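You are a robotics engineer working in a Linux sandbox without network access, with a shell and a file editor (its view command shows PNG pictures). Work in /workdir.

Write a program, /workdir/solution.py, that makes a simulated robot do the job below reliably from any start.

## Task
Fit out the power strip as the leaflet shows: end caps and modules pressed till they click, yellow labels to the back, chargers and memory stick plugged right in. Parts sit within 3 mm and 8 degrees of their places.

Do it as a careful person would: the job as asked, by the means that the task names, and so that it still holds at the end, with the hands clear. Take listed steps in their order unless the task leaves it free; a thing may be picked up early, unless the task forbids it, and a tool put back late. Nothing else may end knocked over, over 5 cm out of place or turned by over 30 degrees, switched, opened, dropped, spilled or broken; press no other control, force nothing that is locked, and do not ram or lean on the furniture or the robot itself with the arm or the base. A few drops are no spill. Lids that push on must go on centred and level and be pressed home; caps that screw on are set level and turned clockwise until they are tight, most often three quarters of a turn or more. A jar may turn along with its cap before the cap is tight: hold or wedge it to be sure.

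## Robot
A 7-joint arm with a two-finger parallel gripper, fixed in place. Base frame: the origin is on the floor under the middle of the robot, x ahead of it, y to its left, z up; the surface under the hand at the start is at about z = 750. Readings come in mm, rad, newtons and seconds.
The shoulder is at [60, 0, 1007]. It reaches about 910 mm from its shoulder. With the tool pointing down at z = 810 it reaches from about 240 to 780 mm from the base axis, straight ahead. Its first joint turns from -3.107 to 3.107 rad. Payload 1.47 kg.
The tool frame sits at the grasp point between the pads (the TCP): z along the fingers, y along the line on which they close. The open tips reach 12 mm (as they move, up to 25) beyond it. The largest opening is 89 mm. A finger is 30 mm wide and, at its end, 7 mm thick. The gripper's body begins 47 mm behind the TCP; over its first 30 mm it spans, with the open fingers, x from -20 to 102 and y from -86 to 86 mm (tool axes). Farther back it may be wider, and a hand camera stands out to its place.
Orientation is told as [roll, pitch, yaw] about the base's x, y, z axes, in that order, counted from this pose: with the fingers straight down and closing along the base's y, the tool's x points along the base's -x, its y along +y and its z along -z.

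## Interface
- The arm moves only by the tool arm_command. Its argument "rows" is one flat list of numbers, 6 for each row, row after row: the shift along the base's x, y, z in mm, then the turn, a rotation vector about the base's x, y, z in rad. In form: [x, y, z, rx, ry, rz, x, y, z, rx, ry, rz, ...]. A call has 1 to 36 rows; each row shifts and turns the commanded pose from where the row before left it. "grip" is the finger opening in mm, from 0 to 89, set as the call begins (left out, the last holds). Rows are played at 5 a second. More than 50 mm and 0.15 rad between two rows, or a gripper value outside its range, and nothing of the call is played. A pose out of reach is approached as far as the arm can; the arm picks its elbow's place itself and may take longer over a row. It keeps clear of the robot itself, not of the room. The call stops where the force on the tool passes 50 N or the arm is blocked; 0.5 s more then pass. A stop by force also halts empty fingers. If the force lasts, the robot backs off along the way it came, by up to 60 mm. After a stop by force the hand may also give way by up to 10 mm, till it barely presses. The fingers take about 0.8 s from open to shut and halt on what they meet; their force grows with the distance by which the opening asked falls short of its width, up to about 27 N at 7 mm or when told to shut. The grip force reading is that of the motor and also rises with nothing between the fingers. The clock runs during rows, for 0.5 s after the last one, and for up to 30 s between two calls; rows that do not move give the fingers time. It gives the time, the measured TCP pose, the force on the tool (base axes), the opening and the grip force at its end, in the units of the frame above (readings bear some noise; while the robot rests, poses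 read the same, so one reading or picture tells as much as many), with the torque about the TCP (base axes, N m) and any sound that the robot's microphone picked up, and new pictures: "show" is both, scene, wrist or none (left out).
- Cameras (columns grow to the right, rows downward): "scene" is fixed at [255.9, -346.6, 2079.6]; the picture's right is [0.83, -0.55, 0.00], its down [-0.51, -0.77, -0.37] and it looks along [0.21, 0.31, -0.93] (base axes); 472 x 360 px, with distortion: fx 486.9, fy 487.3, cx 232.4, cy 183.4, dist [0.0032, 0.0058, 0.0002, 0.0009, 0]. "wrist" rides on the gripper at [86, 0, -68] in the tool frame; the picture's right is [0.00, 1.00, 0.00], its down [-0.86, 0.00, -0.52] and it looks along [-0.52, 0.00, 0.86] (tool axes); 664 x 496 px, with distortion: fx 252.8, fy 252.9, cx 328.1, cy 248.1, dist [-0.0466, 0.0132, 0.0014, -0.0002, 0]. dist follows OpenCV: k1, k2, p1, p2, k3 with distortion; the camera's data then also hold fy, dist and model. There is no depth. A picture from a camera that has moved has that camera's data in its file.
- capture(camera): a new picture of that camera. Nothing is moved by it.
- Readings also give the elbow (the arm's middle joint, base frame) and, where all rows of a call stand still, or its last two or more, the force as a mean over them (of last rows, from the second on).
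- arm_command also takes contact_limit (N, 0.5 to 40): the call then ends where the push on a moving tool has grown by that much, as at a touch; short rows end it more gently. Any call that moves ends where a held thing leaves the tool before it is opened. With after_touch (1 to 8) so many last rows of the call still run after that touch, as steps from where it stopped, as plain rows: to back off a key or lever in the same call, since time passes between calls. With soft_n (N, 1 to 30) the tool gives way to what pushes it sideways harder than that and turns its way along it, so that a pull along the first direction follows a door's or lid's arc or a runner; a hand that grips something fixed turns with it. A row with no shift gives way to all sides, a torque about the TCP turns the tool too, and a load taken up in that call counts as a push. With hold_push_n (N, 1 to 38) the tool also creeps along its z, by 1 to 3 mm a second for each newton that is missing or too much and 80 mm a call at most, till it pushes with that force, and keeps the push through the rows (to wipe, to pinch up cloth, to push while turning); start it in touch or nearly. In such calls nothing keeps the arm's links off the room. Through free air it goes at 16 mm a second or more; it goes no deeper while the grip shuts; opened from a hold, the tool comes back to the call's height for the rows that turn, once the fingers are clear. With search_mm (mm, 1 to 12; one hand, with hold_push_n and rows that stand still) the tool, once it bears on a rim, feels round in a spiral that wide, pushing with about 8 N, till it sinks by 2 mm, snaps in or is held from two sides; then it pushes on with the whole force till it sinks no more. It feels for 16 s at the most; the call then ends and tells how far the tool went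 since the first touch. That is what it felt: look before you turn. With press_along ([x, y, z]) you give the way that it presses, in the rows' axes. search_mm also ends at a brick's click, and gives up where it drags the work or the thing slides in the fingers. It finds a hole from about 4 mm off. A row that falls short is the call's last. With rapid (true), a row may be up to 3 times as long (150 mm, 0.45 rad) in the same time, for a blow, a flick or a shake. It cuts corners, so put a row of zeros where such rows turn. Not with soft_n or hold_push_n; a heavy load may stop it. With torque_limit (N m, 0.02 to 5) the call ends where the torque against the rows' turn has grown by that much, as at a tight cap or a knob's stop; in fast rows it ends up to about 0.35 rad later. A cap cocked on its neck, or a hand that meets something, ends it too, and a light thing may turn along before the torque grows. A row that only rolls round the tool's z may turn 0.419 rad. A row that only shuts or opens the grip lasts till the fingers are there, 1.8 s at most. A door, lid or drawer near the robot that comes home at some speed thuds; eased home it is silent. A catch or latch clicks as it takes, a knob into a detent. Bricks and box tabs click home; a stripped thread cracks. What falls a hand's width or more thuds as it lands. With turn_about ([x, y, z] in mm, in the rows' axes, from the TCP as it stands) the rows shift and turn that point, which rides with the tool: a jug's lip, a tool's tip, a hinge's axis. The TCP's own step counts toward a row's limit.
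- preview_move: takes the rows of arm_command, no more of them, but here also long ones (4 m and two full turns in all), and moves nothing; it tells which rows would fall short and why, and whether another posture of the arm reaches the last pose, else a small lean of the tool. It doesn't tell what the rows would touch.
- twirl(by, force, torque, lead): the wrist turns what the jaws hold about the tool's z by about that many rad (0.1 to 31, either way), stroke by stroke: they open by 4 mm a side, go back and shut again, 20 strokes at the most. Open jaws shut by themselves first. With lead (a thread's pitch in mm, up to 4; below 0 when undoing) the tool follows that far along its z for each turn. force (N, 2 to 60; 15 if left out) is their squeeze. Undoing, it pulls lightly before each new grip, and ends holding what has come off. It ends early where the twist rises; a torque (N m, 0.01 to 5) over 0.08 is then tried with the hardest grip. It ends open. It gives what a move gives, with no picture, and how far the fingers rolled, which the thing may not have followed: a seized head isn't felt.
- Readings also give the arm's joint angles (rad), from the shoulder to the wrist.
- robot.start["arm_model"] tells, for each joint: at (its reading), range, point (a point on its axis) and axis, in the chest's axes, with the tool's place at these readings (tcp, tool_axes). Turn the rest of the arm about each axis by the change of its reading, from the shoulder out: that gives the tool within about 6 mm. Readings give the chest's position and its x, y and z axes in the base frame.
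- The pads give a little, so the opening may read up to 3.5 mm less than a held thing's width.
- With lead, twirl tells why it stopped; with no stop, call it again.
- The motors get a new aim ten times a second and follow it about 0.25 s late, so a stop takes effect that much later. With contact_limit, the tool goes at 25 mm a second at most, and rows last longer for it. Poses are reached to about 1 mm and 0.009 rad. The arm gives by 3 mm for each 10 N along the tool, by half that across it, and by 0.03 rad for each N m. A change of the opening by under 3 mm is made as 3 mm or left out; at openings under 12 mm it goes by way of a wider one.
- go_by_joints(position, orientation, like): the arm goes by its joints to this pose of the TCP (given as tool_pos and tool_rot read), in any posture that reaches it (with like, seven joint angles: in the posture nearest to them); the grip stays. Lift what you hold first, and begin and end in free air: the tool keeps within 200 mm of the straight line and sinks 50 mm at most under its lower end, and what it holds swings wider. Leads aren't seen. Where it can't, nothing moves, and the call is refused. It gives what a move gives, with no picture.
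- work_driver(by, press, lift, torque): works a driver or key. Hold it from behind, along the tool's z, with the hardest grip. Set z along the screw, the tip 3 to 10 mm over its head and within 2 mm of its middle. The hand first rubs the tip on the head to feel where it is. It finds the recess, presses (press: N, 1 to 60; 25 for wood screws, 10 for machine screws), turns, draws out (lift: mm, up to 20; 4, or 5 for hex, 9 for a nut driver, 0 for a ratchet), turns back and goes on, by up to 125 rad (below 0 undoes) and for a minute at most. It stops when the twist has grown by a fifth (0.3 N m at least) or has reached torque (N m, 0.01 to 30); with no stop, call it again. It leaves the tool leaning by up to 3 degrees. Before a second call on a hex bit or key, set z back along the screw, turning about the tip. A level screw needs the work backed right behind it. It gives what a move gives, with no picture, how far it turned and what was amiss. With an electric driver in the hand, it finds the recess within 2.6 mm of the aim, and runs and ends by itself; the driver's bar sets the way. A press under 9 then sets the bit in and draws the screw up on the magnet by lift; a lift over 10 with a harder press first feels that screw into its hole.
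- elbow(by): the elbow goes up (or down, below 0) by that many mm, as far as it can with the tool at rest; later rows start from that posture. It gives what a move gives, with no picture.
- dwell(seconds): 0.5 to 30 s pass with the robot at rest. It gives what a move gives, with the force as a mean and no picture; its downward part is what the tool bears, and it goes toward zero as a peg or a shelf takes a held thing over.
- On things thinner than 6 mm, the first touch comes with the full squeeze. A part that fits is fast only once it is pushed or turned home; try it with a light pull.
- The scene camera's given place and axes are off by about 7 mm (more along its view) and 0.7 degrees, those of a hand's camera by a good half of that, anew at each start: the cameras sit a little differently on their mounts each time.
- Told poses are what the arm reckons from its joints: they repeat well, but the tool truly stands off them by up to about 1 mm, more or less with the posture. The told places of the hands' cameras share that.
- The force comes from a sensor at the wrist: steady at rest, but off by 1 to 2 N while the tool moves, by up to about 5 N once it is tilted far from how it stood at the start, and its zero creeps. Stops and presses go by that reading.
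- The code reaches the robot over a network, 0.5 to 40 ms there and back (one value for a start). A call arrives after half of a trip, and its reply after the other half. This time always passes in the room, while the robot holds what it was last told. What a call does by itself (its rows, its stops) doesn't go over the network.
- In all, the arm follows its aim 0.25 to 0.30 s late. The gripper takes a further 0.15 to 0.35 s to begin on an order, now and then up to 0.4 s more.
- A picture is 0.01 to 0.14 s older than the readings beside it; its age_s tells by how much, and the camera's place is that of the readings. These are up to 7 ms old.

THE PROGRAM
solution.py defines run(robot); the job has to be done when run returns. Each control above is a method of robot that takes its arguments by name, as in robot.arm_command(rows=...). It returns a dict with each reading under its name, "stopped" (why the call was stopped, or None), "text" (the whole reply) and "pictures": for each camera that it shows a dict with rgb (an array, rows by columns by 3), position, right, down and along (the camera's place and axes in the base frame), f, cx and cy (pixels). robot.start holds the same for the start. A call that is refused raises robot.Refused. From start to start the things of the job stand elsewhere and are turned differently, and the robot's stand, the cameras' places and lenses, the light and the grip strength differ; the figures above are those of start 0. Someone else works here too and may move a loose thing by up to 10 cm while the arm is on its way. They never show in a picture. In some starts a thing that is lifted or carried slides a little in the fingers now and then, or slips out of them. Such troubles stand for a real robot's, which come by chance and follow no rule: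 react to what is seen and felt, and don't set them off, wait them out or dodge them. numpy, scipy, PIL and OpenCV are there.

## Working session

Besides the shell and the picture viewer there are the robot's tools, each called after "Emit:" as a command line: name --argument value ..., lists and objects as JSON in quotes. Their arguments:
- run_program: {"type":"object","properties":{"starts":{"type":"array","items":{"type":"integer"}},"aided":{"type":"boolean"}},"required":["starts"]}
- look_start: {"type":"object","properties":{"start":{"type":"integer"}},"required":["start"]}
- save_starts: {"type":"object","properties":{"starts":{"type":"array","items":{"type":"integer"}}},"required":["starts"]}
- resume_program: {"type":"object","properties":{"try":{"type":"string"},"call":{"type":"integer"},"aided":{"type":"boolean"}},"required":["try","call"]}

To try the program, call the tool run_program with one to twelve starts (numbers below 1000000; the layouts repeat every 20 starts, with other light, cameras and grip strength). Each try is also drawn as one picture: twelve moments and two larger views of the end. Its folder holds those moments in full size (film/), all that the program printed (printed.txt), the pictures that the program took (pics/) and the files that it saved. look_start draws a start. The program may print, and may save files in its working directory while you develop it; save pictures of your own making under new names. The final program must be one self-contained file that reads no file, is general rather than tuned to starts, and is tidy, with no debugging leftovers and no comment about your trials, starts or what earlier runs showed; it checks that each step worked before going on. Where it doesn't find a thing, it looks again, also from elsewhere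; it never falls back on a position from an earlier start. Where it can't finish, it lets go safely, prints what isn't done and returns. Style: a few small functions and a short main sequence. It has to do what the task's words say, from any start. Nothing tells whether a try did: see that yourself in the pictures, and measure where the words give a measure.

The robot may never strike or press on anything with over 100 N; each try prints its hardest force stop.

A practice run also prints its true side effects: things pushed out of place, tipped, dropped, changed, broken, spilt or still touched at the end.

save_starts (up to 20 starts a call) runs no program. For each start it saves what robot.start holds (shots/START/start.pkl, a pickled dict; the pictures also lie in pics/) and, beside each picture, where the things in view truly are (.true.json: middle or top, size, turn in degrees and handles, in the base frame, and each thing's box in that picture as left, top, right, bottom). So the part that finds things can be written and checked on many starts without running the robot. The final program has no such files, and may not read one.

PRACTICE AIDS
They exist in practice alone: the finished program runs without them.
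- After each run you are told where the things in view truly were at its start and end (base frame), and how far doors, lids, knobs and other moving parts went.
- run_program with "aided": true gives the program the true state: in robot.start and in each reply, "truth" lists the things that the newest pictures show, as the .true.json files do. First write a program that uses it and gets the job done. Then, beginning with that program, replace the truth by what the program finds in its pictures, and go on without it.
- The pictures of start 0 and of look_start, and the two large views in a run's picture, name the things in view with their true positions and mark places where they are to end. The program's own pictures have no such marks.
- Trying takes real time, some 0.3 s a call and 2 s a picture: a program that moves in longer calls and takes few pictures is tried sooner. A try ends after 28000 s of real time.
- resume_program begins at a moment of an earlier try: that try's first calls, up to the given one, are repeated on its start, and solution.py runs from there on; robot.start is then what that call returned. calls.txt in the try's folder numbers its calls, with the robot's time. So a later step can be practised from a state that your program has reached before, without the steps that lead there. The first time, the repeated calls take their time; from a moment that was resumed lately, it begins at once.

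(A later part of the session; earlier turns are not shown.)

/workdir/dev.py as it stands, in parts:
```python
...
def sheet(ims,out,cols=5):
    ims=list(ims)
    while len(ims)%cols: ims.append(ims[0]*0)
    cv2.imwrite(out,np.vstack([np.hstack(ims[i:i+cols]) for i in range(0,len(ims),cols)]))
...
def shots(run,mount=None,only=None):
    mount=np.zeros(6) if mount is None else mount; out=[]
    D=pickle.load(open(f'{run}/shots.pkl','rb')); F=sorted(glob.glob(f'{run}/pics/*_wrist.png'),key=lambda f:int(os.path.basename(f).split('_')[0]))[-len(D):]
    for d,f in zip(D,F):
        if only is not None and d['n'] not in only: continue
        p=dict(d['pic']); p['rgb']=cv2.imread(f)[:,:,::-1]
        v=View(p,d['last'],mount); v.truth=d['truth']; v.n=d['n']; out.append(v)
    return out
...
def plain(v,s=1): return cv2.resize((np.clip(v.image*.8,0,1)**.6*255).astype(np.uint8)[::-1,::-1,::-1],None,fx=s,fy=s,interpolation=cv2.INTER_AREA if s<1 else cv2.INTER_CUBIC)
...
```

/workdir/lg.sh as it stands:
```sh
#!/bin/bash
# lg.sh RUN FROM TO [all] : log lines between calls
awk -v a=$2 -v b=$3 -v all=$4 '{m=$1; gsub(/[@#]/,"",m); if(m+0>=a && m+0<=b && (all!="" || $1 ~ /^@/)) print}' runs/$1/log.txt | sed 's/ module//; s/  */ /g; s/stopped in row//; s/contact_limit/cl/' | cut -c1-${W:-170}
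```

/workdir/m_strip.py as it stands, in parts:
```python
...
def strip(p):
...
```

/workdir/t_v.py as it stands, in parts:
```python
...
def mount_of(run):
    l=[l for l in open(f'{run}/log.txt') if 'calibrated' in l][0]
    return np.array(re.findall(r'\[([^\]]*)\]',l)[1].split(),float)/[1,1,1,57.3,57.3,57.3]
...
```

Emit:
run_program --starts '[112,113,114,115,116,117,118,119,108,111,104,109]' --aided true

```text
start 112: the program ran to its end; ended at 565 s after 348 calls; force stops 0; side effects: none; picture: runs/016_start112/film.png
truly, at the start (base frame, mm): power strip middle [546.0, 53.0, 771.0], turned -109.0 degrees; end cap middle [502.0, -218.0, 776.0], turned -94.0 degrees; end cap middle [506.0, -303.0, 776.0], turned -77.0 degrees; switch module middle [576.0, 352.0, 773.0], turned -85.0 degrees; white socket module middle [577.0, 274.0, 773.0], turned -95.0 degrees; orange socket module middle [575.0, 430.0, 773.0], turned -80.0 degrees; usb module middle [491.0, 321.0, 773.0], turned -92.0 degrees; network module middle [490.0, 431.0, 773.0], turned -84.0 degrees; video module middle [493.0, 284.0, 764.0], turned 89.0 degrees; blank module middle [490.0, 376.0, 773.0], turned -87.0 degrees; white charger middle [592.0, -268.0, 791.0], turned -87.0 degrees; black charger middle [588.0, -198.0, 791.0], turned -87.0 degrees; memory stick middle [596.0, -340.0, 791.0], turned -87.0 degrees; parts tray middle [556.0, 352.0, 755.0], turned -89.0 degrees; leaflet middle [803.0, 161.0, 883.0], turned -87.0 degrees
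truly, at the end (base frame, mm): power strip middle [546.0, 53.0, 771.0], turned -109.0 degrees; end cap middle [504.0, -71.0, 781.0], turned -109.0 degrees; end cap middle [588.0, 177.0, 781.0], turned -109.0 degrees; switch module middle [576.0, 141.0, 784.0], turned -109.0 degrees; white socket module middle [561.0, 97.0, 784.0], turned -109.0 degrees; orange socket module middle [546.0, 54.0, 784.0], turned -109.0 degrees; usb module middle [536.0, 21.0, 783.0], turned -108.0 degrees; network module middle [528.0, -1.0, 784.0], turned -108.0 degrees; video module middle [521.0, -23.0, 784.0], turned -109.0 degrees; blank module middle [513.0, -45.0, 783.0], turned -109.0 degrees; white charger middle [561.0, 97.0, 819.0], turned -109.0 degrees; black charger middle [546.0, 53.0, 819.0], turned -109.0 degrees; memory stick middle [535.0, 21.0, 819.0], turned -108.0 degrees; spray head middle [766.0, -186.0, 884.0], turned -71.0 degrees; spray trigger middle [776.0, -215.0, 960.0], turned to -0.0 degrees (shut 0.0, open 19.0); leaflet middle [803.0, 161.0, 883.0], turned -87.0 degrees
truly, parts that move: spray trigger turns from 0 (shut) to 19 (open) degrees: -0 at the start, -0 to -0 on the way, -0 at the end; spray nozzle turns from 0 (shut) to 90 (open) degrees: 0 at the start, 0 to 0 on the way, 0 at the end
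The strip is fitted out.

start 113: the program ran to its end; ended at 519 s after 339 calls; force stops 0; side effects: none; picture: runs/016_start113/film.png
truly, at the start (base frame, mm): power strip middle [570.0, 10.0, 771.0], turned -90.0 degrees; end cap middle [508.0, -278.0, 776.0], turned -85.0 degrees; end cap middle [526.0, -361.0, 776.0], turned -68.0 degrees; switch module middle [635.0, 315.0, 773.0], turned -86.0 degrees; white socket module middle [635.0, 237.0, 773.0], turned -96.0 degrees; orange socket module middle [635.0, 393.0, 773.0], turned -81.0 degrees; usb module middle [550.0, 285.0, 773.0], turned -93.0 degrees; network module middle [550.0, 395.0, 773.0], turned -85.0 degrees; video module middle [550.0, 232.0, 773.0], turned -98.0 degrees; blank module middle [550.0, 340.0, 773.0], turned -88.0 degrees; white charger middle [605.0, -313.0, 791.0], turned -78.0 degrees; black charger middle [589.0, -245.0, 791.0], turned -78.0 degrees; memory stick middle [620.0, -383.0, 791.0], turned -78.0 degrees; parts tray middle [615.0, 315.0, 755.0], turned -90.0 degrees
truly, at the end (base frame, mm): power strip middle [569.0, 10.0, 771.0], turned -90.0 degrees; end cap middle [570.0, 141.0, 781.0], turned -90.0 degrees; end cap middle [569.0, -121.0, 781.0], turned -90.0 degrees; switch module middle [570.0, 102.0, 784.0], turned -90.0 degrees; white socket module middle [569.0, 56.0, 784.0], turned -90.0 degrees; orange socket module middle [569.0, 11.0, 784.0], turned -90.0 degrees; usb module middle [569.0, -24.0, 784.0], turned -90.0 degrees; network module middle [569.0, -47.0, 784.0], turned -90.0 degrees; video module middle [569.0, -70.0, 784.0], turned -90.0 degrees; blank module middle [569.0, -94.0, 783.0], turned -90.0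 degrees; white charger middle [569.0, 56.0, 819.0], turned -90.0 degrees; black charger middle [569.0, 11.0, 819.0], turned -90.0 degrees; memory stick middle [568.0, -24.0, 819.0], turned -90.0 degrees; spray head middle [816.0, -236.0, 884.0], turned -71.0 degrees; spray trigger middle [826.0, -265.0, 960.0], turned to -0.0 degrees (shut 0.0, open 19.0); leaflet middle [881.0, 62.0, 883.0], turned -93.0 degrees
truly, parts that move: spray trigger turns from 0 (shut) to 19 (open) degrees: -0 at the start, -0 to -0 on the way, -0 at the end
The strip is fitted out.

start 114: the program ran to its end; ended at 709 s after 418 calls; force stops 0; side effects: none; picture: runs/016_start114/film.png
truly, at the start (base frame, mm): power strip middle [570.0, 60.0, 771.0], turned -90.0 degrees; end cap middle [507.0, -211.0, 776.0], turned -91.0 degrees; end cap middle [515.0, -296.0, 776.0], turned -74.0 degrees; switch module middle [635.0, 365.0, 773.0], turned -86.0 degrees; white socket module middle [635.0, 287.0, 773.0], turned -96.0 degrees; orange socket module middle [635.0, 443.0, 773.0], turned -81.0 degrees; usb module middle [550.0, 335.0, 773.0], turned -93.0 degrees; network module middle [550.0, 445.0, 773.0], turned -85.0 degrees; video module middle [431.0, 311.0, 760.0], turned 160.0 degrees; blank module middle [550.0, 390.0, 773.0], turned -88.0 degrees; white charger middle [599.0, -257.0, 791.0], turned -84.0 degrees; black charger middle [592.0, -187.0, 791.0], turned -84.0 degrees; memory stick middle [606.0, -329.0, 791.0], turned -84.0 degrees; parts tray middle [574.0, -260.0, 763.0], turned -84.0 degrees; spray head middle [816.0, -186.0, 884.0], turned -71.0 degrees; spray trigger middle [826.0, -215.0, 960.0], turned to -0.0 degrees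 (shut 0.0, open 19.0)
truly, at the end (base frame, mm): power strip middle [570.0, 60.0, 771.0], turned -90.0 degrees; end cap middle [569.0, -71.0, 781.0], turned -91.0 degrees; end cap middle [570.0, 191.0, 781.0], turned -90.0 degrees; switch module middle [570.0, 152.0, 784.0], turned -90.0 degrees; white socket module middle [570.0, 106.0, 784.0], turned -90.0 degrees; orange socket module middle [570.0, 61.0, 784.0], turned -90.0 degrees; usb module middle [570.0, 26.0, 783.0], turned -90.0 degrees; network module middle [570.0, 3.0, 784.0], turned -90.0 degrees; video module middle [570.0, -21.0, 784.0], turned -90.0 degrees; blank module middle [570.0, -44.0, 784.0], turned -90.0 degrees; white charger middle [570.0, 107.0, 819.0], turned -90.0 degrees; black charger middle [570.0, 61.0, 819.0], turned -90.0 degrees; memory stick middle [570.0, 26.0, 818.0], turned -90.0 degrees; spray head middle [816.0, -186.0, 884.0], turned -71.0 degrees; leaflet middle [863.0, 171.0, 883.0], turned -89.0 degrees; spray bottle middle [814.0, -181.0, 850.0], turned -71.0 degrees
truly, parts that move: spray trigger turns from 0 (shut) to 19 (open) degrees: -0 at the start, -0 to -0 on the way, -0 at the end
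white charger: it slipped out of the fingers; looking again
The strip is fitted out.

start 115: the program ran to its end; ended at 590 s after 379 calls; force stops 0; side effects: none; picture: runs/016_start115/film.png
truly, at the start (base frame, mm): power strip middle [533.0, 16.0, 771.0], turned -112.0 degrees; end cap middle [497.0, -284.0, 776.0], turned -84.0 degrees; end cap middle [516.0, -366.0, 776.0], turned -67.0 degrees; switch module middle [585.0, 315.0, 773.0], turned -86.0 degrees; white socket module middle [585.0, 237.0, 773.0], turned -96.0 degrees; orange socket module middle [585.0, 393.0, 773.0], turned -81.0 degrees; usb module middle [500.0, 285.0, 773.0], turned -93.0 degrees; network module middle [500.0, 395.0, 773.0], turned -85.0 degrees; video module middle [403.0, 260.0, 760.0], turned 44.0 degrees; blank module middle [500.0, 340.0, 773.0], turned -88.0 degrees; white charger middle [594.0, -318.0, 791.0], turned -77.0 degrees; black charger middle [579.0, -250.0, 791.0], turned -77.0 degrees; memory stick middle [610.0, -388.0, 791.0], turned -77.0 degrees; parts tray middle [570.0, -324.0, 763.0], turned -77.0 degrees; spray head middle [766.0, -236.0, 884.0], turned -71.0 degrees; spray trigger middle [776.0, -265.0, 960.0], turned to -0.0 degrees (shut 0.0, open 19.0)
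truly, at the end (base frame, mm): power strip middle [533.0, 16.0, 771.0], turned -112.0 degrees; end cap middle [484.0, -105.0, 781.0], turned -112.0 degrees; end cap middle [582.0, 138.0, 781.0], turned -112.0 degrees; switch module middle [568.0, 102.0, 784.0], turned -112.0 degrees; white socket module middle [550.0, 59.0, 784.0], turned -112.0 degrees; orange socket module middle [533.0, 17.0, 784.0], turned -112.0 degrees; usb module middle [521.0, -15.0, 783.0], turned -112.0 degrees; network module middle [512.0, -37.0, 784.0], turned -112.0 degrees; video module middle [503.0, -59.0, 784.0], turned -112.0 degrees; blank module middle [494.0, -80.0, 784.0], turned -112.0 degrees; white charger middle [550.0, 59.0, 819.0], turned -112.0 degrees; black charger middle [533.0, 17.0, 819.0], turned -112.0 degrees; memory stick middle [520.0, -16.0, 819.0], turned -112.0 degrees; spray head middle [766.0, -236.0, 884.0], turned -71.0 degrees; leaflet middle [818.0, 87.0, 883.0], turned -95.0 degrees; spray trigger middle [776.0, -265.0, 960.0], turned to -0.0 degrees (shut 0.0, open 19.0)
truly, parts that move: spray trigger turns from 0 (shut) to 19 (open) degrees: -0 at the start, -0 to -0 on the way, -0 at the end; spray nozzle turns from 0 (shut) to 90 (open) degrees: 0 at the start, 0 to 0 on the way, 0 at the end
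The strip is fitted out.

start 116: the program ran to its end; ended at 838 s after 509 calls; force stops 0; side effects: none; picture: runs/016_start116/film.png
truly, at the start (base frame, mm): power strip middle [620.0, -40.0, 771.0], turned -90.0 degrees; end cap middle [599.0, -330.0, 776.0], turned -104.0 degrees; end cap middle [588.0, -414.0, 776.0], turned -87.0 degrees; switch module middle [685.0, 265.0, 773.0], turned -86.0 degrees; white socket module middle [685.0, 187.0, 773.0], turned -96.0 degrees; orange socket module middle [685.0, 343.0, 773.0], turned -81.0 degrees; usb module middle [600.0, 235.0, 773.0], turned -93.0 degrees; network module middle [600.0, 345.0, 773.0], turned -85.0 degrees; video module middle [535.0, 78.0, 760.0], turned 5.0 degrees; blank module middle [600.0, 290.0, 773.0], turned -88.0 degrees; white charger middle [678.0, -396.0, 791.0], turned -97.0 degrees; black charger middle [687.0, -326.0, 791.0], turned -97.0 degrees; memory stick middle [669.0, -467.0, 791.0], turned -97.0 degrees; parts tray middle [665.0, 265.0, 755.0], turned -90.0 degrees
truly, at the end (base frame, mm): power strip middle [620.0, -40.0, 771.0], turned -90.0 degrees; end cap middle [620.0, 91.0, 781.0], turned -90.0 degrees; end cap middle [620.0, -171.0, 781.0], turned -90.0 degrees; switch module middle [620.0, 52.0, 784.0], turned -90.0 degrees; white socket module middle [620.0, 6.0, 784.0], turned -90.0 degrees; orange socket module middle [620.0, -39.0, 784.0], turned -90.0 degrees; usb module middle [620.0, -74.0, 783.0], turned -90.0 degrees; network module middle [620.0, -97.0, 784.0], turned -90.0 degrees; video module middle [620.0, -121.0, 785.0], turned -90.0 degrees; blank module middle [620.0, -144.0, 784.0], turned -90.0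 degrees; white charger middle [620.0, 7.0, 819.0], turned -90.0 degrees; black charger middle [620.0, -39.0, 819.0], turned -90.0 degrees; memory stick middle [621.0, -74.0, 818.0], turned 90.0 degrees; spray head middle [866.0, -286.0, 884.0], turned -71.0 degrees; spray trigger middle [876.0, -315.0, 960.0], turned to -0.0 degrees (shut 0.0, open 19.0); spray bottle middle [864.0, -281.0, 850.0], turned -71.0 degrees
truly, parts that move: spray trigger turns from 0 (shut) to 19 (open) degrees: -0 at the start, -0 to -0 on the way, -0 at the end; spray nozzle turns from 0 (shut) to 90 (open) degrees: 0 at the start, 0 to 0 on the way, 0 at the end
black charger: the fingers met something beside it; looking again
black charger: there is no way to take hold of it; looking again
memory stick: there is no way to take hold of it; looking again
memory stick: there is no way to take hold of it; looking again
memory stick: there is no way to take hold of it; looking again
memory stick: there is no way to take hold of it; looking again
The strip is fitted out.

start 117: the program ran to its end; ended at 567 s after 349 calls; force stops 0; side effects: none; picture: runs/016_start117/film.png
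truly, at the start (base frame, mm): power strip middle [520.0, 60.0, 771.0], turned -90.0 degrees; end cap middle [479.0, -230.0, 776.0], turned -86.0 degrees; end cap middle [495.0, -313.0, 776.0], turned -69.0 degrees; switch module middle [585.0, 365.0, 773.0], turned -86.0 degrees; white socket module middle [585.0, 287.0, 773.0], turned -96.0 degrees; orange socket module middle [585.0, 443.0, 773.0], turned -81.0 degrees; usb module middle [500.0, 335.0, 773.0], turned -93.0 degrees; network module middle [500.0, 445.0, 773.0], turned -85.0 degrees; video module middle [389.0, 301.0, 760.0], turned 154.0 degrees; blank module middle [500.0, 390.0, 773.0], turned -88.0 degrees; white charger middle [575.0, -267.0, 791.0], turned -79.0 degrees; black charger middle [561.0, -198.0, 791.0], turned -79.0 degrees; memory stick middle [588.0, -338.0, 791.0], turned -79.0 degrees; spray head middle [766.0, -186.0, 884.0], turned -71.0 degrees; parts tray middle [550.0, -272.0, 763.0], turned -79.0 degrees; spray trigger middle [776.0, -215.0, 960.0], turned to -0.0 degrees (shut 0.0, open 19.0)
truly, at the end (base frame, mm): power strip middle [520.0, 60.0, 771.0], turned -90.0 degrees; end cap middle [520.0, -71.0, 781.0], turned -90.0 degrees; end cap middle [520.0, 191.0, 781.0], turned -90.0 degrees; switch module middle [520.0, 152.0, 784.0], turned -90.0 degrees; white socket module middle [520.0, 106.0, 784.0], turned -90.0 degrees; orange socket module middle [520.0, 61.0, 784.0], turned -90.0 degrees; usb module middle [520.0, 26.0, 783.0], turned -89.0 degrees; network module middle [520.0, 3.0, 784.0], turned -90.0 degrees; video module middle [520.0, -21.0, 784.0], turned -90.0 degrees; blank module middle [520.0, -44.0, 784.0], turned -90.0 degrees; white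 charger middle [520.0, 107.0, 819.0], turned -90.0 degrees; black charger middle [520.0, 61.0, 819.0], turned -90.0 degrees; memory stick middle [519.0, 27.0, 819.0], turned -89.0 degrees; spray head middle [766.0, -186.0, 884.0], turned -71.0 degrees; leaflet middle [814.0, 109.0, 883.0], turned -92.0 degrees; spray trigger middle [776.0, -215.0, 960.0], turned to -0.0 degrees (shut 0.0, open 19.0)
truly, parts that move: spray trigger turns from 0 (shut) to 19 (open) degrees: -0 at the start, -0 to -0 on the way, -0 at the end; spray nozzle turns from 0 (shut) to 90 (open) degrees: 0 at the start, 0 to 0 on the way, 0 at the end
The strip is fitted out.

start 118: the program ran to its end; ended at 511 s after 328 calls; force stops 0; side effects: none; picture: runs/016_start118/film.png
truly, at the start (base frame, mm): power strip middle [520.0, 60.0, 771.0], turned -90.0 degrees; end cap middle [463.0, -228.0, 776.0], turned -101.0 degrees; end cap middle [458.0, -313.0, 776.0], turned -84.0 degrees; switch module middle [578.0, 385.0, 773.0], turned -85.0 degrees; white socket module middle [580.0, 307.0, 773.0], turned -95.0 degrees; orange socket module middle [576.0, 463.0, 773.0], turned -80.0 degrees; usb module middle [494.0, 353.0, 773.0], turned -92.0 degrees; network module middle [491.0, 463.0, 773.0], turned -84.0 degrees; video module middle [495.0, 300.0, 773.0], turned -97.0 degrees; blank module middle [492.0, 408.0, 773.0], turned -87.0 degrees; white charger middle [546.0, -288.0, 791.0], turned -94.0 degrees; black charger middle [551.0, -218.0, 791.0], turned -94.0 degrees; memory stick middle [542.0, -360.0, 791.0], turned -94.0 degrees; parts tray middle [558.0, 385.0, 755.0], turned -89.0 degrees
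truly, at the end (base frame, mm): power strip middle [520.0, 60.0, 771.0], turned -90.0 degrees; end cap middle [520.0, -71.0, 781.0], turned -90.0 degrees; end cap middle [520.0, 191.0, 781.0], turned -90.0 degrees; switch module middle [520.0, 152.0, 784.0], turned -90.0 degrees; white socket module middle [520.0, 107.0, 784.0], turned -90.0 degrees; orange socket module middle [520.0, 61.0, 784.0], turned -90.0 degrees; usb module middle [520.0, 26.0, 783.0], turned -90.0 degrees; network module middle [520.0, 3.0, 784.0], turned -90.0 degrees; video module middle [520.0, -20.0, 784.0], turned -90.0 degrees; blank module middle [520.0, -44.0, 783.0], turned -90.0 degrees; white charger middle [520.0, 107.0, 820.0], turned -90.0 degrees; black charger middle [520.0, 61.0, 819.0], turned -90.0 degrees; memory stick middle [520.0, 26.0, 818.0], turned -90.0 degrees; leaflet middle [780.0, 120.0, 883.0], turned -90.0 degrees; spray head middle [766.0, -186.0, 884.0], turned -71.0 degrees; spray trigger middle [776.0, -215.0, 960.0], turned to -0.0 degrees (shut 0.0, open 19.0)
truly, parts that move: spray trigger turns from 0 (shut) to 19 (open) degrees: -0 at the start, -0 to -0 on the way, -0 at the end; spray nozzle turns from 0 (shut) to 90 (open) degrees: 0 at the start, 0 to 0 on the way, 0 at the end
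The strip is fitted out.

start 119: the program ran to its end; ended at 576 s after 355 calls; force stops 0; side effects: none; picture: runs/016_start119/film.png
truly, at the start (base frame, mm): power strip middle [520.0, 60.0, 771.0], turned -90.0 degrees; end cap middle [513.0, -228.0, 776.0], turned -108.0 degrees; end cap middle [497.0, -312.0, 776.0], turned -91.0 degrees; switch module middle [585.0, 365.0, 773.0], turned -86.0 degrees; white socket module middle [585.0, 287.0, 773.0], turned -96.0 degrees; orange socket module middle [585.0, 443.0, 773.0], turned -81.0 degrees; usb module middle [500.0, 335.0, 773.0], turned -93.0 degrees; network module middle [500.0, 445.0, 773.0], turned -85.0 degrees; video module middle [428.0, 305.0, 760.0], turned -52.0 degrees; blank module middle [500.0, 390.0, 773.0], turned -88.0 degrees; white charger middle [588.0, -298.0, 791.0], turned -101.0 degrees; black charger middle [601.0, -229.0, 791.0], turned -101.0 degrees; memory stick middle [575.0, -369.0, 791.0], turned -101.0 degrees; leaflet middle [811.0, 114.0, 883.0], turned -96.0 degrees; parts tray middle [565.0, 365.0, 755.0], turned -90.0 degrees; spray head middle [766.0, -186.0, 884.0], turned -71.0 degrees
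truly, at the end (base frame, mm): power strip middle [520.0, 60.0, 771.0], turned -90.0 degrees; end cap middle [520.0, 191.0, 781.0], turned -90.0 degrees; end cap middle [520.0, -71.0, 781.0], turned -90.0 degrees; switch module middle [520.0, 152.0, 784.0], turned -90.0 degrees; white socket module middle [520.0, 107.0, 784.0], turned -90.0 degrees; orange socket module middle [520.0, 61.0, 784.0], turned -90.0 degrees; usb module middle [520.0, 26.0, 783.0], turned -90.0 degrees; network module middle [520.0, 3.0, 784.0], turned -90.0 degrees; video module middle [520.0, -21.0, 784.0], turned -90.0 degrees; blank module middle [520.0, -44.0, 784.0], turned -90.0 degrees; white charger middle [520.0, 106.0, 819.0], turned -90.0 degrees; black charger middle [520.0, 60.0, 819.0], turned -90.0 degrees; memory stick middle [520.0, 26.0, 818.0], turned -89.0 degrees; spray head middle [766.0, -186.0, 884.0], turned -71.0 degrees; leaflet middle [811.0, 114.0, 883.0], turned -96.0 degrees; spray bottle middle [764.0, -181.0, 850.0], turned -71.0 degrees
The strip is fitted out.

start 108: the program ran to its end; ended at 654 s after 397 calls; force stops 0; side effects: none; picture: runs/016_start108/film.png
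truly, at the start (base frame, mm): power strip middle [584.0, 39.0, 771.0], turned 47.0 degrees; end cap middle [524.0, -211.0, 776.0], turned -97.0 degrees; end cap middle [524.0, -296.0, 776.0], turned -80.0 degrees; switch module middle [635.0, 365.0, 773.0], turned -86.0 degrees; white socket module middle [635.0, 287.0, 773.0], turned -96.0 degrees; orange socket module middle [635.0, 443.0, 773.0], turned -81.0 degrees; usb module middle [550.0, 335.0, 773.0], turned -93.0 degrees; network module middle [550.0, 445.0, 773.0], turned -85.0 degrees; video module middle [446.0, 255.0, 760.0], turned 161.0 degrees; blank module middle [550.0, 390.0, 773.0], turned -88.0 degrees; white charger middle [611.0, -266.0, 791.0], turned -90.0 degrees; black charger middle [611.0, -196.0, 791.0], turned -90.0 degrees; memory stick middle [611.0, -338.0, 791.0], turned -90.0 degrees; parts tray middle [586.0, -266.0, 763.0], turned -90.0 degrees; spray head middle [816.0, -186.0, 884.0], turned -71.0 degrees; spray trigger middle [826.0, -215.0, 960.0], turned to -0.0 degrees (shut 0.0, open 19.0)
truly, at the end (base frame, mm): power strip middle [584.0, 39.0, 771.0], turned 47.0 degrees; end cap middle [673.0, 135.0, 781.0], turned 48.0 degrees; end cap middle [495.0, -57.0, 781.0], turned 47.0 degrees; switch module middle [521.0, -29.0, 784.0], turned 47.0 degrees; white socket module middle [552.0, 5.0, 784.0], turned 47.0 degrees; orange socket module middle [583.0, 38.0, 784.0], turned 47.0 degrees; usb module middle [607.0, 63.0, 783.0], turned 47.0 degrees; network module middle [623.0, 81.0, 784.0], turned 47.0 degrees; video module middle [639.0, 98.0, 784.0], turned 47.0 degrees; blank module middle [654.0, 115.0, 784.0], turned 47.0 degrees; white charger middle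 [552.0, 5.0, 819.0], turned 47.0 degrees; black charger middle [583.0, 38.0, 819.0], turned 47.0 degrees; memory stick middle [607.0, 63.0, 818.0], turned 47.0 degrees; leaflet middle [855.0, 110.0, 883.0], turned -86.0 degrees; spray head middle [816.0, -186.0, 884.0], turned -71.0 degrees; spray bottle middle [814.0, -181.0, 850.0], turned -71.0 degrees
truly, parts that move: spray trigger turns from 0 (shut) to 19 (open) degrees: -0 at the start, -0 to -0 on the way, -0 at the end
The strip is fitted out.

start 111: the program ran to its end; ended at 770 s after 433 calls; force stops 0; side effects: none; picture: runs/016_start111/film.png
truly, at the start (base frame, mm): power strip middle [547.0, 0.0, 771.0], turned 101.0 degrees; end cap middle [511.0, -244.0, 776.0], turned -101.0 degrees; end cap middle [505.0, -329.0, 776.0], turned -84.0 degrees; switch module middle [585.0, 315.0, 773.0], turned -86.0 degrees; white socket module middle [585.0, 237.0, 773.0], turned -96.0 degrees; orange socket module middle [585.0, 393.0, 773.0], turned -81.0 degrees; usb module middle [500.0, 285.0, 773.0], turned -93.0 degrees; network module middle [500.0, 395.0, 773.0], turned -85.0 degrees; video module middle [421.0, 242.0, 760.0], turned -174.0 degrees; blank module middle [500.0, 340.0, 773.0], turned -88.0 degrees; white charger middle [594.0, -306.0, 791.0], turned -94.0 degrees; black charger middle [599.0, -236.0, 791.0], turned -94.0 degrees; memory stick middle [589.0, -377.0, 791.0], turned -94.0 degrees; parts tray middle [565.0, 315.0, 755.0], turned -90.0 degrees; leaflet middle [799.0, 73.0, 883.0], turned -89.0 degrees
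truly, at the end (base frame, mm): power strip middle [547.0, 0.0, 771.0], turned 101.0 degrees; end cap middle [571.0, -129.0, 781.0], turned 101.0 degrees; end cap middle [522.0, 129.0, 781.0], turned 101.0 degrees; switch module middle [564.0, -91.0, 784.0], turned 100.0 degrees; white socket module middle [555.0, -46.0, 784.0], turned 101.0 degrees; orange socket module middle [547.0, -1.0, 784.0], turned 101.0 degrees; usb module middle [541.0, 33.0, 783.0], turned 101.0 degrees; network module middle [536.0, 56.0, 784.0], turned 101.0 degrees; video module middle [532.0, 79.0, 784.0], turned 101.0 degrees; blank module middle [528.0, 102.0, 784.0], turned 101.0 degrees; white charger middle [556.0, -46.0, 819.0], turned -79.0 degrees; black charger middle [547.0, -2.0, 819.0], turned 101.0 degrees; memory stick middle [541.0, 33.0, 818.0], turned 101.0 degrees; leaflet middle [799.0, 73.0, 883.0], turned -89.0 degrees; spray head middle [766.0, -236.0, 884.0], turned -71.0 degrees; parts tray middle [565.0, 315.0, 755.0], turned -90.0 degrees
truly, parts that move: spray trigger turns from 0 (shut) to 19 (open) degrees: -0 at the start, -0 to -0 on the way, -0 at the end; spray nozzle turns from 0 (shut) to 90 (open) degrees: 0 at the start, 0 to 0 on the way, 0 at the end
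white charger: it slipped out of the fingers; looking again
The strip is fitted out.

start 104: the program ran to its end; ended at 633 s after 392 calls; force stops 0; side effects: none; picture: runs/016_start104/film.png
truly, at the start (base frame, mm): power strip middle [545.0, -51.0, 771.0], turned -74.0 degrees; end cap middle [497.0, -318.0, 776.0], turned -106.0 degrees; end cap middle [483.0, -402.0, 776.0], turned -89.0 degrees; switch module middle [585.0, 265.0, 773.0], turned -86.0 degrees; white socket module middle [585.0, 187.0, 773.0], turned -96.0 degrees; orange socket module middle [585.0, 343.0, 773.0], turned -81.0 degrees; usb module middle [500.0, 235.0, 773.0], turned -93.0 degrees; network module middle [500.0, 345.0, 773.0], turned -85.0 degrees; video module middle [425.0, 159.0, 760.0], turned 27.0 degrees; blank module middle [500.0, 290.0, 773.0], turned -88.0 degrees; white charger middle [574.0, -386.0, 791.0], turned -99.0 degrees; black charger middle [585.0, -317.0, 791.0], turned -99.0 degrees; memory stick middle [562.0, -458.0, 791.0], turned -99.0 degrees; parts tray middle [565.0, 265.0, 755.0], turned -90.0 degrees
truly, at the end (base frame, mm): power strip middle [545.0, -51.0, 771.0], turned -74.0 degrees; end cap middle [581.0, -177.0, 781.0], turned -74.0 degrees; end cap middle [508.0, 75.0, 781.0], turned -74.0 degrees; switch module middle [519.0, 37.0, 784.0], turned -74.0 degrees; white socket module middle [532.0, -7.0, 784.0], turned -74.0 degrees; orange socket module middle [544.0, -51.0, 784.0], turned -74.0 degrees; usb module middle [554.0, -84.0, 783.0], turned -74.0 degrees; network module middle [561.0, -106.0, 784.0], turned -74.0 degrees; video module middle [567.0, -129.0, 784.0], turned -74.0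 degrees; blank module middle [574.0, -151.0, 784.0], turned -74.0 degrees; white charger middle [532.0, -7.0, 819.0], turned -74.0 degrees; black charger middle [544.0, -51.0, 819.0], turned -74.0 degrees; memory stick middle [553.0, -84.0, 819.0], turned -74.0 degrees; spray head middle [766.0, -286.0, 884.0], turned -71.0 degrees; spray trigger middle [776.0, -315.0, 960.0], turned to -0.0 degrees (shut 0.0, open 19.0); leaflet middle [797.0, 66.0, 883.0], turned -93.0 degrees
truly, parts that move: spray trigger turns from 0 (shut) to 19 (open) degrees: -0 at the start, -0 to -0 on the way, -0 at the end; spray nozzle turns from 0 (shut) to 90 (open) degrees: 0 at the start, 0 to 0 on the way, 0 at the end
video module: the fingers met something beside it; looking again
The strip is fitted out.

start 109: the program ran to its end; ended at 617 s after 378 calls; force stops 0; side effects: none; picture: runs/016_start109/film.png
truly, at the start (base frame, mm): power strip middle [540.0, -30.0, 771.0], turned -99.0 degrees; end cap middle [509.0, -300.0, 776.0], turned -109.0 degrees; end cap middle [491.0, -383.0, 776.0], turned -92.0 degrees; switch module middle [561.0, 311.0, 773.0], turned -76.0 degrees; white socket module middle [575.0, 235.0, 773.0], turned -86.0 degrees; orange socket module middle [547.0, 388.0, 773.0], turned -70.0 degrees; usb module middle [483.0, 266.0, 773.0], turned -83.0 degrees; network module middle [463.0, 375.0, 773.0], turned -75.0 degrees; video module middle [414.0, 178.0, 760.0], turned 0.0 degrees; blank module middle [473.0, 320.0, 773.0], turned -78.0 degrees; white charger middle [583.0, -371.0, 791.0], turned -102.0 degrees; black charger middle [597.0, -303.0, 791.0], turned -102.0 degrees; memory stick middle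 [568.0, -442.0, 791.0], turned -102.0 degrees; parts tray middle [558.0, -366.0, 763.0], turned -102.0 degrees; spray head middle [766.0, -286.0, 884.0], turned -71.0 degrees; spray trigger middle [776.0, -315.0, 960.0], turned to -0.0 degrees (shut 0.0, open 19.0)
truly, at the end (base frame, mm): power strip middle [540.0, -30.0, 771.0], turned -99.0 degrees; end cap middle [518.0, -159.0, 781.0], turned -99.0 degrees; end cap middle [561.0, 99.0, 781.0], turned -99.0 degrees; switch module middle [555.0, 61.0, 784.0], turned -99.0 degrees; white socket module middle [547.0, 16.0, 784.0], turned -99.0 degrees; orange socket module middle [540.0, -29.0, 784.0], turned -99.0 degrees; usb module middle [534.0, -63.0, 783.0], turned -99.0 degrees; network module middle [531.0, -86.0, 784.0], turned -100.0 degrees; video module middle [527.0, -109.0, 784.0], turned -99.0 degrees; blank module middle [523.0, -132.0, 783.0], turned -99.0 degrees; white charger middle [547.0, 16.0, 819.0], turned -99.0 degrees; black charger middle [540.0, -29.0, 819.0], turned -99.0 degrees; memory stick middle [534.0, -63.0, 819.0], turned -99.0 degrees; spray head middle [766.0, -286.0, 884.0], turned -71.0 degrees; leaflet middle [812.0, 22.0, 883.0], turned -87.0 degrees; spray trigger middle [776.0, -315.0, 960.0], turned to -0.0 degrees (shut 0.0, open 19.0)
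truly, parts that move: spray trigger turns from 0 (shut) to 19 (open) degrees: -0 at the start, -0 to -0 on the way, -0 at the end
solution.py:489: RuntimeWarning: divide by zero encountered in divide
  u, v = np.clip(u / w, 0, grain.shape[1] - 1), np.clip(v / w, 0, grain.shape[0] - 1)
memory stick: it is not where it was; looking again
The strip is fitted out.
```

```bash
cd /workdir; sort -k2 -n -r v/mem.txt | head -3; pkill -f 'seq 1 400'; grep -n 'TROUBLE' runs/016_start*/log.txt | cut -c1-120; W=200 ./lg.sh 016_start116 290 509
```

```text
14:16:43 2220 238572 python3.13 215832 python3.13 204496 python3.13
14:17:33 2193 256748 python3.13 241184 python3.13 229724 python3.13
14:16:33 2183 238548 python3.13 204496 python3.13 200384 python3.13
runs/016_start104/log.txt:212:@185 TROUBLE the fingers met something beside it
runs/016_start109/log.txt:378:@335 TROUBLE it is not where it was
runs/016_start111/log.txt:321:@284 TROUBLE it slipped out of the fingers
runs/016_start114/log.txt:339:@302 TROUBLE it slipped out of the fingers
runs/016_start116/log.txt:369:@329 TROUBLE the fingers met something beside it
runs/016_start116/log.txt:395:@356 TROUBLE there is no way to take hold of it
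runs/016_start116/log.txt:442:@403 TROUBLE there is no way to take hold of it
runs/016_start116/log.txt:456:@422 TROUBLE there is no way to take hold of it
runs/016_start116/log.txt:472:@443 TROUBLE there is no way to take hold of it
runs/016_start116/log.txt:486:@462 TROUBLE there is no way to take hold of it
@294 pressed blank True over seat 1.98
@297 check blank 0.73 [0.01 0.05 0.61] at [ 619.7 -143. 782.9] yaw -90 tilt 0 ERR [-0.3 1. -1.1] dyaw 0.2 ttilt 0
@299 close white charger 0.95 at [ 679. -395.2 790. ] yaw -96 tilt 0 ERR [ 1. 0.8 -1. ] dyaw 0.7 ttilt 0
@299 grasp white charger seat w 20 tcp [-18.29 0. 68.29] z [ 0.34 -0. -0.94] x [ 0.94 -0. 0.34]
@306 held white charger 0.76 at [619.6 6.6 850.6] yaw -90 tilt 1 ERR [ 0.6 0.6 -1.4] dyaw -0.1 ttilt 1 moved [ 0.11 -0.12 -0.18] [-0.03 -0.5 0. ]
@306 track strip 0.77 0.77 [1.11 0.39 0.17] 0.05
@317 inserted white charger True over seat 0.2 room 20.12
@321 check white charger 0.95 [ 0.39 -0.13 0.31] at [620.2 6.8 817.7] yaw -89 tilt 0 ERR [ 0.2 -0.2 -1.3] dyaw 0.7 ttilt 0
@326 not at its place black charger 0.6 at [846.8 -12.9 772.6] yaw 94 tilt 90 ERR [159.8 313.1 -18.4] dyaw -169.4 ttilt 0
@326 close black charger 0.6 at [845.7 -12.2 772.5] yaw 97 tilt 90 ERR [158.7 313.8 -18.5] dyaw -165.8 ttilt 0
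@326 grasp black charger [ 501.02 -301.72 767.8 ] w 69 tcp [-13.19 4.97 34.35] z [ 0.94 -0.34 -0. ] x [-0.34 -0.94 -0. ]
@329 TROUBLE the fingers met something beside it
@349 strip 0.81 [621.17 -39.24 748.99]
@349 found memory stick 0.67 at [ 670. -466.6 789.6] yaw -95 tilt 0 ERR [ 1. 0.4 -1.4] dyaw 2.2 ttilt 0
@349 found black charger 0.62 at [844.3 -10.5 783.9] yaw -82 tilt 86 ERR [157.3 315.5 -7.1] dyaw 14.9 ttilt 0
@352 not at its place black charger 0.37 at [844.3 -10.5 783.9] yaw -82 tilt 86 ERR [157.3 315.5 -7.1] dyaw 14.9 ttilt 0
@352 close black charger 0.61 at [857.2 20.9 770.2] yaw 95 tilt 90 ERR [170.2 346.9 -20.8] dyaw -167.8 ttilt 0
@354 not at its place black charger 0.41 at [857.2 20.9 770.2] yaw 95 tilt 90 ERR [170.2 346.9 -20.8] dyaw -167.8 ttilt 0
@354 close black charger 0.52 at [885.8 -2.1 769.8] yaw 101 tilt 90 ERR [198.8 323.9 -21.2] dyaw -162.3 ttilt 0
@356 not at its place black charger 0.39 at [885.8 -2.1 769.8] yaw 101 tilt 90 ERR [198.8 323.9 -21.2] dyaw -162.3 ttilt 0
@356 close black charger 0.69 at [892.8 6.4 770.8] yaw 100 tilt 90 ERR [205.8 332.4 -20.2] dyaw -163.3 ttilt 0
@356 TROUBLE there is no way to take hold of it
@375 strip 0.84 [620.81 -39.24 748.92]
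@375 found memory stick 0.76 at [ 669.5 -466.6 788.9] yaw -95 tilt 0 ERR [ 0.5 0.4 -2.1] dyaw 2.2 ttilt 0
@375 found black charger 0.59 at [ 687.3 -325.4 789.5] yaw -97 tilt 0 ERR [ 0.3 0.6 -1.5] dyaw -0.2 ttilt 0
@378 close black charger 0.87 at [ 687.5 -325.8 789.3] yaw -98 tilt 0 ERR [ 0.5 0.2 -1.7] dyaw -0.9 ttilt 0
@378 grasp black charger seat w 20 tcp [-10.48 0. 69.81] z [ 0.17 -0. -0.98] x [ 0.98 -0. 0.17]
@386 held black charger 0.64 at [620.1 -38.9 850.7] yaw -90 tilt 0 ERR [ 0.1 1.1 -2.3] dyaw 0.1 ttilt 0 moved [-0.35 0.08 0.54] [-0. 0.06 0. ]
@386 track strip 0.77 0.77 [-0.3 -0.11 0.12] 0.02
@397 inserted black charger True over seat -0.58 room 7.92
@401 check black charger 0.84 [ 0.26 0.51 -0.17] at [620.4 -38.9 817. ] yaw -90 tilt 1 ERR [ 0.4 0.1 -2. ] dyaw 0.5 ttilt 0
@403 not at its place memory stick 0.63 at [ 669.5 -466.6 788.9] yaw -95 tilt 0 ERR [ 0.5 0.4 -2.1] dyaw 2.2 ttilt 0
@403 close memory stick 0.63 at [ 670. -467.2 788.7] yaw -96 tilt 0 ERR [ 1. -0.2 -2.3] dyaw 0.7 ttilt 0
@403 TROUBLE there is no way to take hold of it
@422 strip 0.78 [619.67 -39.03 748.78]
@422 found memory stick 0.57 at [ 669.3 -466.5 788.9] yaw -97 tilt 4 ERR [ 0.3 0.5 -2.1] dyaw 0.0 ttilt 0
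@422 TROUBLE there is no way to take hold of it
@441 strip 0.83 [620.44 -40.12 749.09]
@441 found memory stick 0.68 at [ 669.7 -466.4 789.8] yaw -96 tilt 2 ERR [ 0.7 0.6 -1.2] dyaw 0.5 ttilt 0
@443 close memory stick 0.85 at [ 669.2 -467.4 789.4] yaw -98 tilt 0 ERR [ 0.2 -0.4 -1.6] dyaw -1.1 ttilt 0
@443 TROUBLE there is no way to take hold of it
@462 strip 0.81 [621.05 -39.54 748.83]
@462 found memory stick 0.68 at [ 669.7 -466.5 790.5] yaw -97 tilt 2 ERR [ 0.7 0.5 -0.5] dyaw 0.1 ttilt 0
@462 TROUBLE there is no way to take hold of it
@481 strip 0.81 [620.66 -39.61 748.79]
@481 found memory stick 0.69 at [ 669.3 -466.5 789.1] yaw -97 tilt 2 ERR [ 0.3 0.5 -1.9] dyaw 0.4 ttilt 0
@483 close memory stick 0.79 at [ 669.8 -467.9 789. ] yaw -98 tilt 2 ERR [ 0.8 -0.9 -2. ] dyaw -1.0 ttilt 0
@483 grasp memory stick seat w 18 tcp [-17.98 0. 46.51] z [ 0.5 -0. -0.87] x [ 0.87 -0. 0.5 ]
@491 held memory stick 0.56 at [620. -73.1 843.5] yaw -90 tilt 0 ERR [ 0. 0.9 -3.5] dyaw 179.9 ttilt 2 moved [ 0.22 -0. 0.68] [ 0. 0.17 -0. ]
@491 track strip 0.68 0.68 [-0.42 0.09 0.18] 0.02
@504 inserted memory stick True over seat -2.22 room 3.3
@508 check memory stick 0.93 [0.21 0.4 4.65] at [620.4 -73.2 821.9] yaw -90 tilt 0 ERR [-0.6 0.8 3.9] dyaw -180.0 ttilt 1
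```

```bash
cd /workdir; export OMP_NUM_THREADS=1 OPENBLAS_NUM_THREADS=1; W=200 ./lg.sh 016_start116 10 24 | grep -v 'module\|cap'; python - <<'E'
from t_v import *
run='runs/016_start116'; m=mount_of(run)
V=shots(run,m,[*range(0,14),326])
print([v.n for v in V]); 
sheet([plain(v,.75) for v in V[1:4]+V[-1:]],'v/a.png',2)
E
```

```text
@12 strip 0.93 [624.84 -38.16 737.73]
@23 calibrated [620.05 -39.73 748.92] [ 3.4 6.03 -9.65 0.05 -0.04 0.04] [0.84, 0.93, 0.92, 0.9, 0.94]
@23 found white socket 0.88 at [685.5 187.4 772.1] yaw -97 tilt 0 ERR [ 0.5 0.4 -0.9] dyaw -0.9 ttilt 0
@23 found usb 0.86 at [600.2 235.1 771.9] yaw -93 tilt 0 ERR [ 0.2 0.1 -1.1] dyaw 0.3 ttilt 0
@23 found blank 0.78 at [600.1 290.1 771.9] yaw -88 tilt 0 ERR [ 0.1 0.1 -1.1] dyaw 0.5 ttilt 0
@23 found network 0.77 at [599.9 345.6 771.1] yaw -85 tilt 0 ERR [-0.1 0.6 -1.9] dyaw 0.4 ttilt 0
@23 found orange socket 0.75 at [685. 343.6 772.3] yaw -82 tilt 0 ERR [ 0. 0.6 -0.7] dyaw -0.7 ttilt 0
@23 found switch 0.68 at [685.3 265.3 773.2] yaw -86 tilt 0 ERR [0.3 0.3 0.2] dyaw -0.4 ttilt 0
@23 found white charger 0.63 at [ 678.7 -395.1 789.7] yaw -98 tilt 0 ERR [ 0.7 0.9 -1.3] dyaw -0.7 ttilt 0
@23 found memory stick 0.63 at [ 669.6 -466. 790.4] yaw -95 tilt 0 ERR [ 0.6 1. -0.6] dyaw 2.2 ttilt 0
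@23 found video 0.74 at [535.7 78.4 758.7] yaw 5 tilt 85 ERR [ 0.7 0.4 -1.3] dyaw 0.4 ttilt 85
@23 found black charger 0.54 at [846.8 -12.9 772.6] yaw 94 tilt 90 ERR [159.8 313.1 -18.4] dyaw -169.4 ttilt 0
[4, 6, 8, 10, 12, 326]
```

View /workdir/v/a.png

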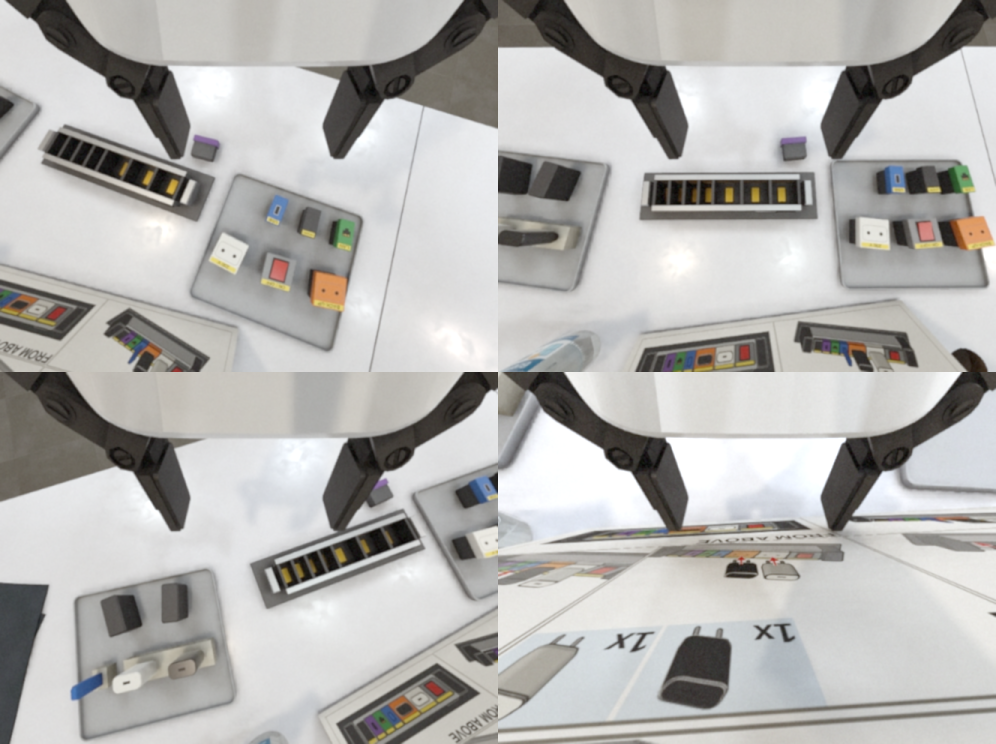

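```bash
cd /workdir; export OMP_NUM_THREADS=1 OPENBLAS_NUM_THREADS=1; for n in 'black charger' 'white charger' 'memory stick' 'left end cap' 'right end cap' 'switch module' 'video module' 'blank module'; do echo "$n: $(for r in runs/016_start*; do grep -m1 "found $n" $r/log.txt | awk '{for(i=1;i<=NF;i++) if($i=="at") printf "%s ", $(i-1)}'; done)"; done; grep -h 'found' runs/016_start*/log.txt | grep 'ERR' | python -c "
import sys,re,numpy as np
for l in sys.stdin:
    e=np.array(re.search(r'ERR \[([^\]]*)\]',l)[1].split(),float)
    if np.linalg.norm(e)>6: print(l.strip()[:150])"; W=200 ./lg.sh 016_start109 325 378; W=200 ./lg.sh 016_start111 278 400
```

```text
black charger: 0.58 0.62 0.54 0.61 0.76 0.63 0.62 0.67 0.54 0.79 0.66 0.75 
white charger: 0.61 0.7 0.65 0.62 0.78 0.64 0.52 0.82 0.63 0.83 0.67 0.81 
memory stick: 0.61 0.6 0.67 0.58 0.61 0.63 0.57 0.66 0.63 0.63 0.66 0.66 
left end cap: 0.89 0.9 0.97 0.93 0.97 0.98 0.84 0.99 0.98 0.99 0.67 0.99 
right end cap: 0.88 0.68 0.91 0.92 0.78 0.86 0.69 0.97 0.79 0.8 0.66 0.79 
switch module: 0.58 0.63 0.6 0.61 0.68 0.6 0.59 0.75 0.68 0.72 0.65 0.68 
video module: 0.59 0.69 0.67 0.68 0.84 0.79 0.49 0.64 0.74 0.65 0.67 0.69 
blank module: 0.58 0.71 0.53 0.67 0.77 0.73 0.59 0.73 0.78 0.81 0.69 0.76 
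@23 found black charger 0.54 at [846.8 -12.9 772.6] yaw 94 tilt 90 ERR [159.8 313.1 -18.4] dyaw -169.4 ttilt 0
@349 found black charger 0.62 at [844.3 -10.5 783.9] yaw -82 tilt 86 ERR [157.3 315.5  -7.1] dyaw 14.9 ttilt 0
@327 inserted black charger True over seat -0.1 room 35.8
@331 check black charger 0.72 [ 0.37 -0.35 -0.06] at [539.9 -28.7 817.9] yaw -100 tilt 0 ERR [-0.1 0.3 -1.1] dyaw -0.6 ttilt 0
@333 not at its place memory stick 0.53 at [ 568.5 -441.7 790.5] yaw -102 tilt 0 ERR [ 0.5 0.3 -0.5] dyaw 0.4 ttilt 0
@333 close memory stick 0.71 at [ 594.4 -389.1 761. ] yaw 70 tilt 90 ERR [ 26.4 52.9 -30. ] dyaw 172.1 ttilt 0
@335 not at its place memory stick 0.34 at [ 594.4 -389.1 761. ] yaw 70 tilt 90 ERR [ 26.4 52.9 -30. ] dyaw 172.1 ttilt 0
@335 TROUBLE it is not where it was
@354 strip 0.72 [541.07 -29.01 749.55]
@354 found memory stick 0.7 at [ 567.8 -441.7 790.2] yaw -100 tilt 1 ERR [-0.2 0.3 -0.8] dyaw 2.1 ttilt 0
@356 not at its place memory stick 0.53 at [ 567.8 -441.7 790.2] yaw -100 tilt 1 ERR [-0.2 0.3 -0.8] dyaw 2.1 ttilt 0
@356 close memory stick 0.53 at [ 568.2 -441.4 790.2] yaw -101 tilt 1 ERR [ 0.2 0.6 -0.8] dyaw 0.7 ttilt 0
@356 grasp memory stick seat w 18 tcp [ 0.1 -0. 54.51] z [-0. 0. -1.] x [ 1. -0. -0.]
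@364 held memory stick 0.42 at [534.9 -62.2 846. ] yaw -99 tilt 0 ERR [-0.1 0.8 -0. ] dyaw 0.6 ttilt 1 moved [-0.05 0.14 -0.93] [-0.02 0.21 0. ]
@364 track strip 0.73 0.73 [-0.63 -0.47 0.23] -0.3
@373 inserted memory stick True over seat 0.58 room 3.87
@377 check memory stick 0.74 [0.18 1.34 0.29] at [534.4 -62.6 818. ] yaw -99 tilt 3 ERR [ 0.4 0.4 -1. ] dyaw 0.1 ttilt 2
@278 close white charger 0.89 at [ 594.5 -304.5 789.5] yaw -95 tilt 0 ERR [ 0.5 1.5 -1.5] dyaw -0.6 ttilt 0
@278 grasp white charger seat w 20 tcp [ 0.2 -0. 80.6] z [-0. 0. -1.] x [ 1. -0. -0.]
@284 TROUBLE it slipped out of the fingers
@303 strip 0.81 [547.35 -0. 749.38]
@303 found memory stick 0.87 at [ 588.3 -377.8 789.9] yaw -91 tilt 0 ERR [-0.7 -0.8 -1.1] dyaw 2.8 ttilt 0
@303 found white charger 0.85 at [ 539.1 -258.9 761.1] yaw -42 tilt 87 ERR [ 0.1 0.1 -2.9] dyaw 8.7 ttilt 90
@303 found black charger 0.81 at [ 599.3 -236.3 790.4] yaw -95 tilt 0 ERR [ 0.3 -0.3 -0.6] dyaw -0.9 ttilt 0
@305 not at its place white charger 0.62 at [ 539.1 -258.9 761.1] yaw -42 tilt 87 ERR [ 0.1 0.1 -2.9] dyaw 8.7 ttilt 90
@305 close white charger 0.62 at [ 539.6 -259.2 761.7] yaw -43 tilt 87 ERR [ 0.6 -0.2 -2.3] dyaw 7.6 ttilt 90
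@305 grasp white charger [ 392.2 -418.63 759.9 ] w 36 tcp [-0. 25.74 40.8 ] z [ 0. -1. -0.] x [-0. 0. -1.]
@313 held white charger 0.43 at [ 370.3 -391. 795. ] yaw -178 tilt 90 ERR [-0.7 1. 1. ] dyaw -36.2 ttilt 95 moved [-0.55 -0.02 -0.07] [-0. -0.31 -0.02]
@321 close white charger 0.85 at [ 371.8 -391.9 761.3] yaw -6 tilt 90 ERR [-0.2 0.1 1.3] dyaw 135.1 ttilt 90
@321 grasp white charger seat w 36 tcp [-0. 18.13 63.03] z [ 0. -0.5 -0.87] x [-0. 0.87 -0.5 ]
@328 held white charger 0.7 at [556.6 -46.8 851.5] yaw 100 tilt 0 ERR [0.6 0.2 0.5] dyaw -179.8 ttilt 0 moved [-0.56 -0.25 0.58] [ 0.02 0.14 -0.01]
@328 track strip 0.55 0.59 [-2.38 -0.73 -0.02] -0.32
@338 inserted white charger True over seat 1.7 room 16.91
@342 check white charger 0.76 [ 0.31 -0.21 0.43] at [554.3 -46.6 818. ] yaw 100 tilt 0 ERR [-1.7 -0.6 -1. ] dyaw 179.1 ttilt 1
@344 not at its place black charger 0.69 at [ 599.3 -236.3 790.4] yaw -95 tilt 0 ERR [ 0.3 -0.3 -0.6] dyaw -0.9 ttilt 0
@344 close black charger 0.69 at [ 599.7 -234.2 789.8] yaw -94 tilt 0 ERR [ 0.7 1.8 -1.2] dyaw -0.1 ttilt 0
@344 grasp black charger seat w 20 tcp [ 0.2 -0. 80.6] z [-0. 0. -1.] x [ 1. -0. -0.]
@352 held black charger 0.63 at [546.1 -2.3 851.1] yaw 100 tilt 1 ERR [ 0.1 -2.3 -2.9] dyaw 0.2 ttilt 0 moved [-0.28 0.02 0.83] [-0. 0.75 0. ]
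@352 track strip 0.79 0.79 [0.83 0.3 0.07] 0.33
@364 inserted black charger True over seat -1.64 room 35.25
@368 check black charger 0.92 [ 0.1 0.37 -1.41] at [546.9 -1.7 816.2] yaw 101 tilt 0 ERR [-0.1 -0.7 -2.8] dyaw -0.4 ttilt 1
@373 close memory stick 0.71 at [ 589.3 -377.3 789.7] yaw -94 tilt 0 ERR [ 0.3 -0.3 -1.3] dyaw 0.3 ttilt 0
@373 grasp memory stick seat w 18 tcp [ 0.1 -0. 54.51] z [-0. 0. -1.] x [ 1. -0. -0.]
@381 held memory stick 0.47 at [541.4 31.6 844.9] yaw 100 tilt 0 ERR [ 0.4 0.6 -0.1] dyaw 0.1 ttilt 0 moved [-0.16 -0.05 -0.15] [ 0.01 -0.1 -0. ]
@381 track strip 0.85 0.85 [-0.34 0.3 -0.01] 0.02
@385 inserted memory stick False over seat 4.55 room -0.63
@390 held memory stick 0.52 at [540.3 32.6 843. ] yaw 101 tilt 0 ERR [ 0.3 0.6 -1. ] dyaw -0.4 ttilt 1 moved [ 0.19 -0.1 1.87] [ 0.01 -0.05 -0. ]
@390 track strip 0.85 0.85 [ 0.15 0.12 -0. ] -0.02
@397 inserted memory stick False over seat 4.28 room -26.43
```

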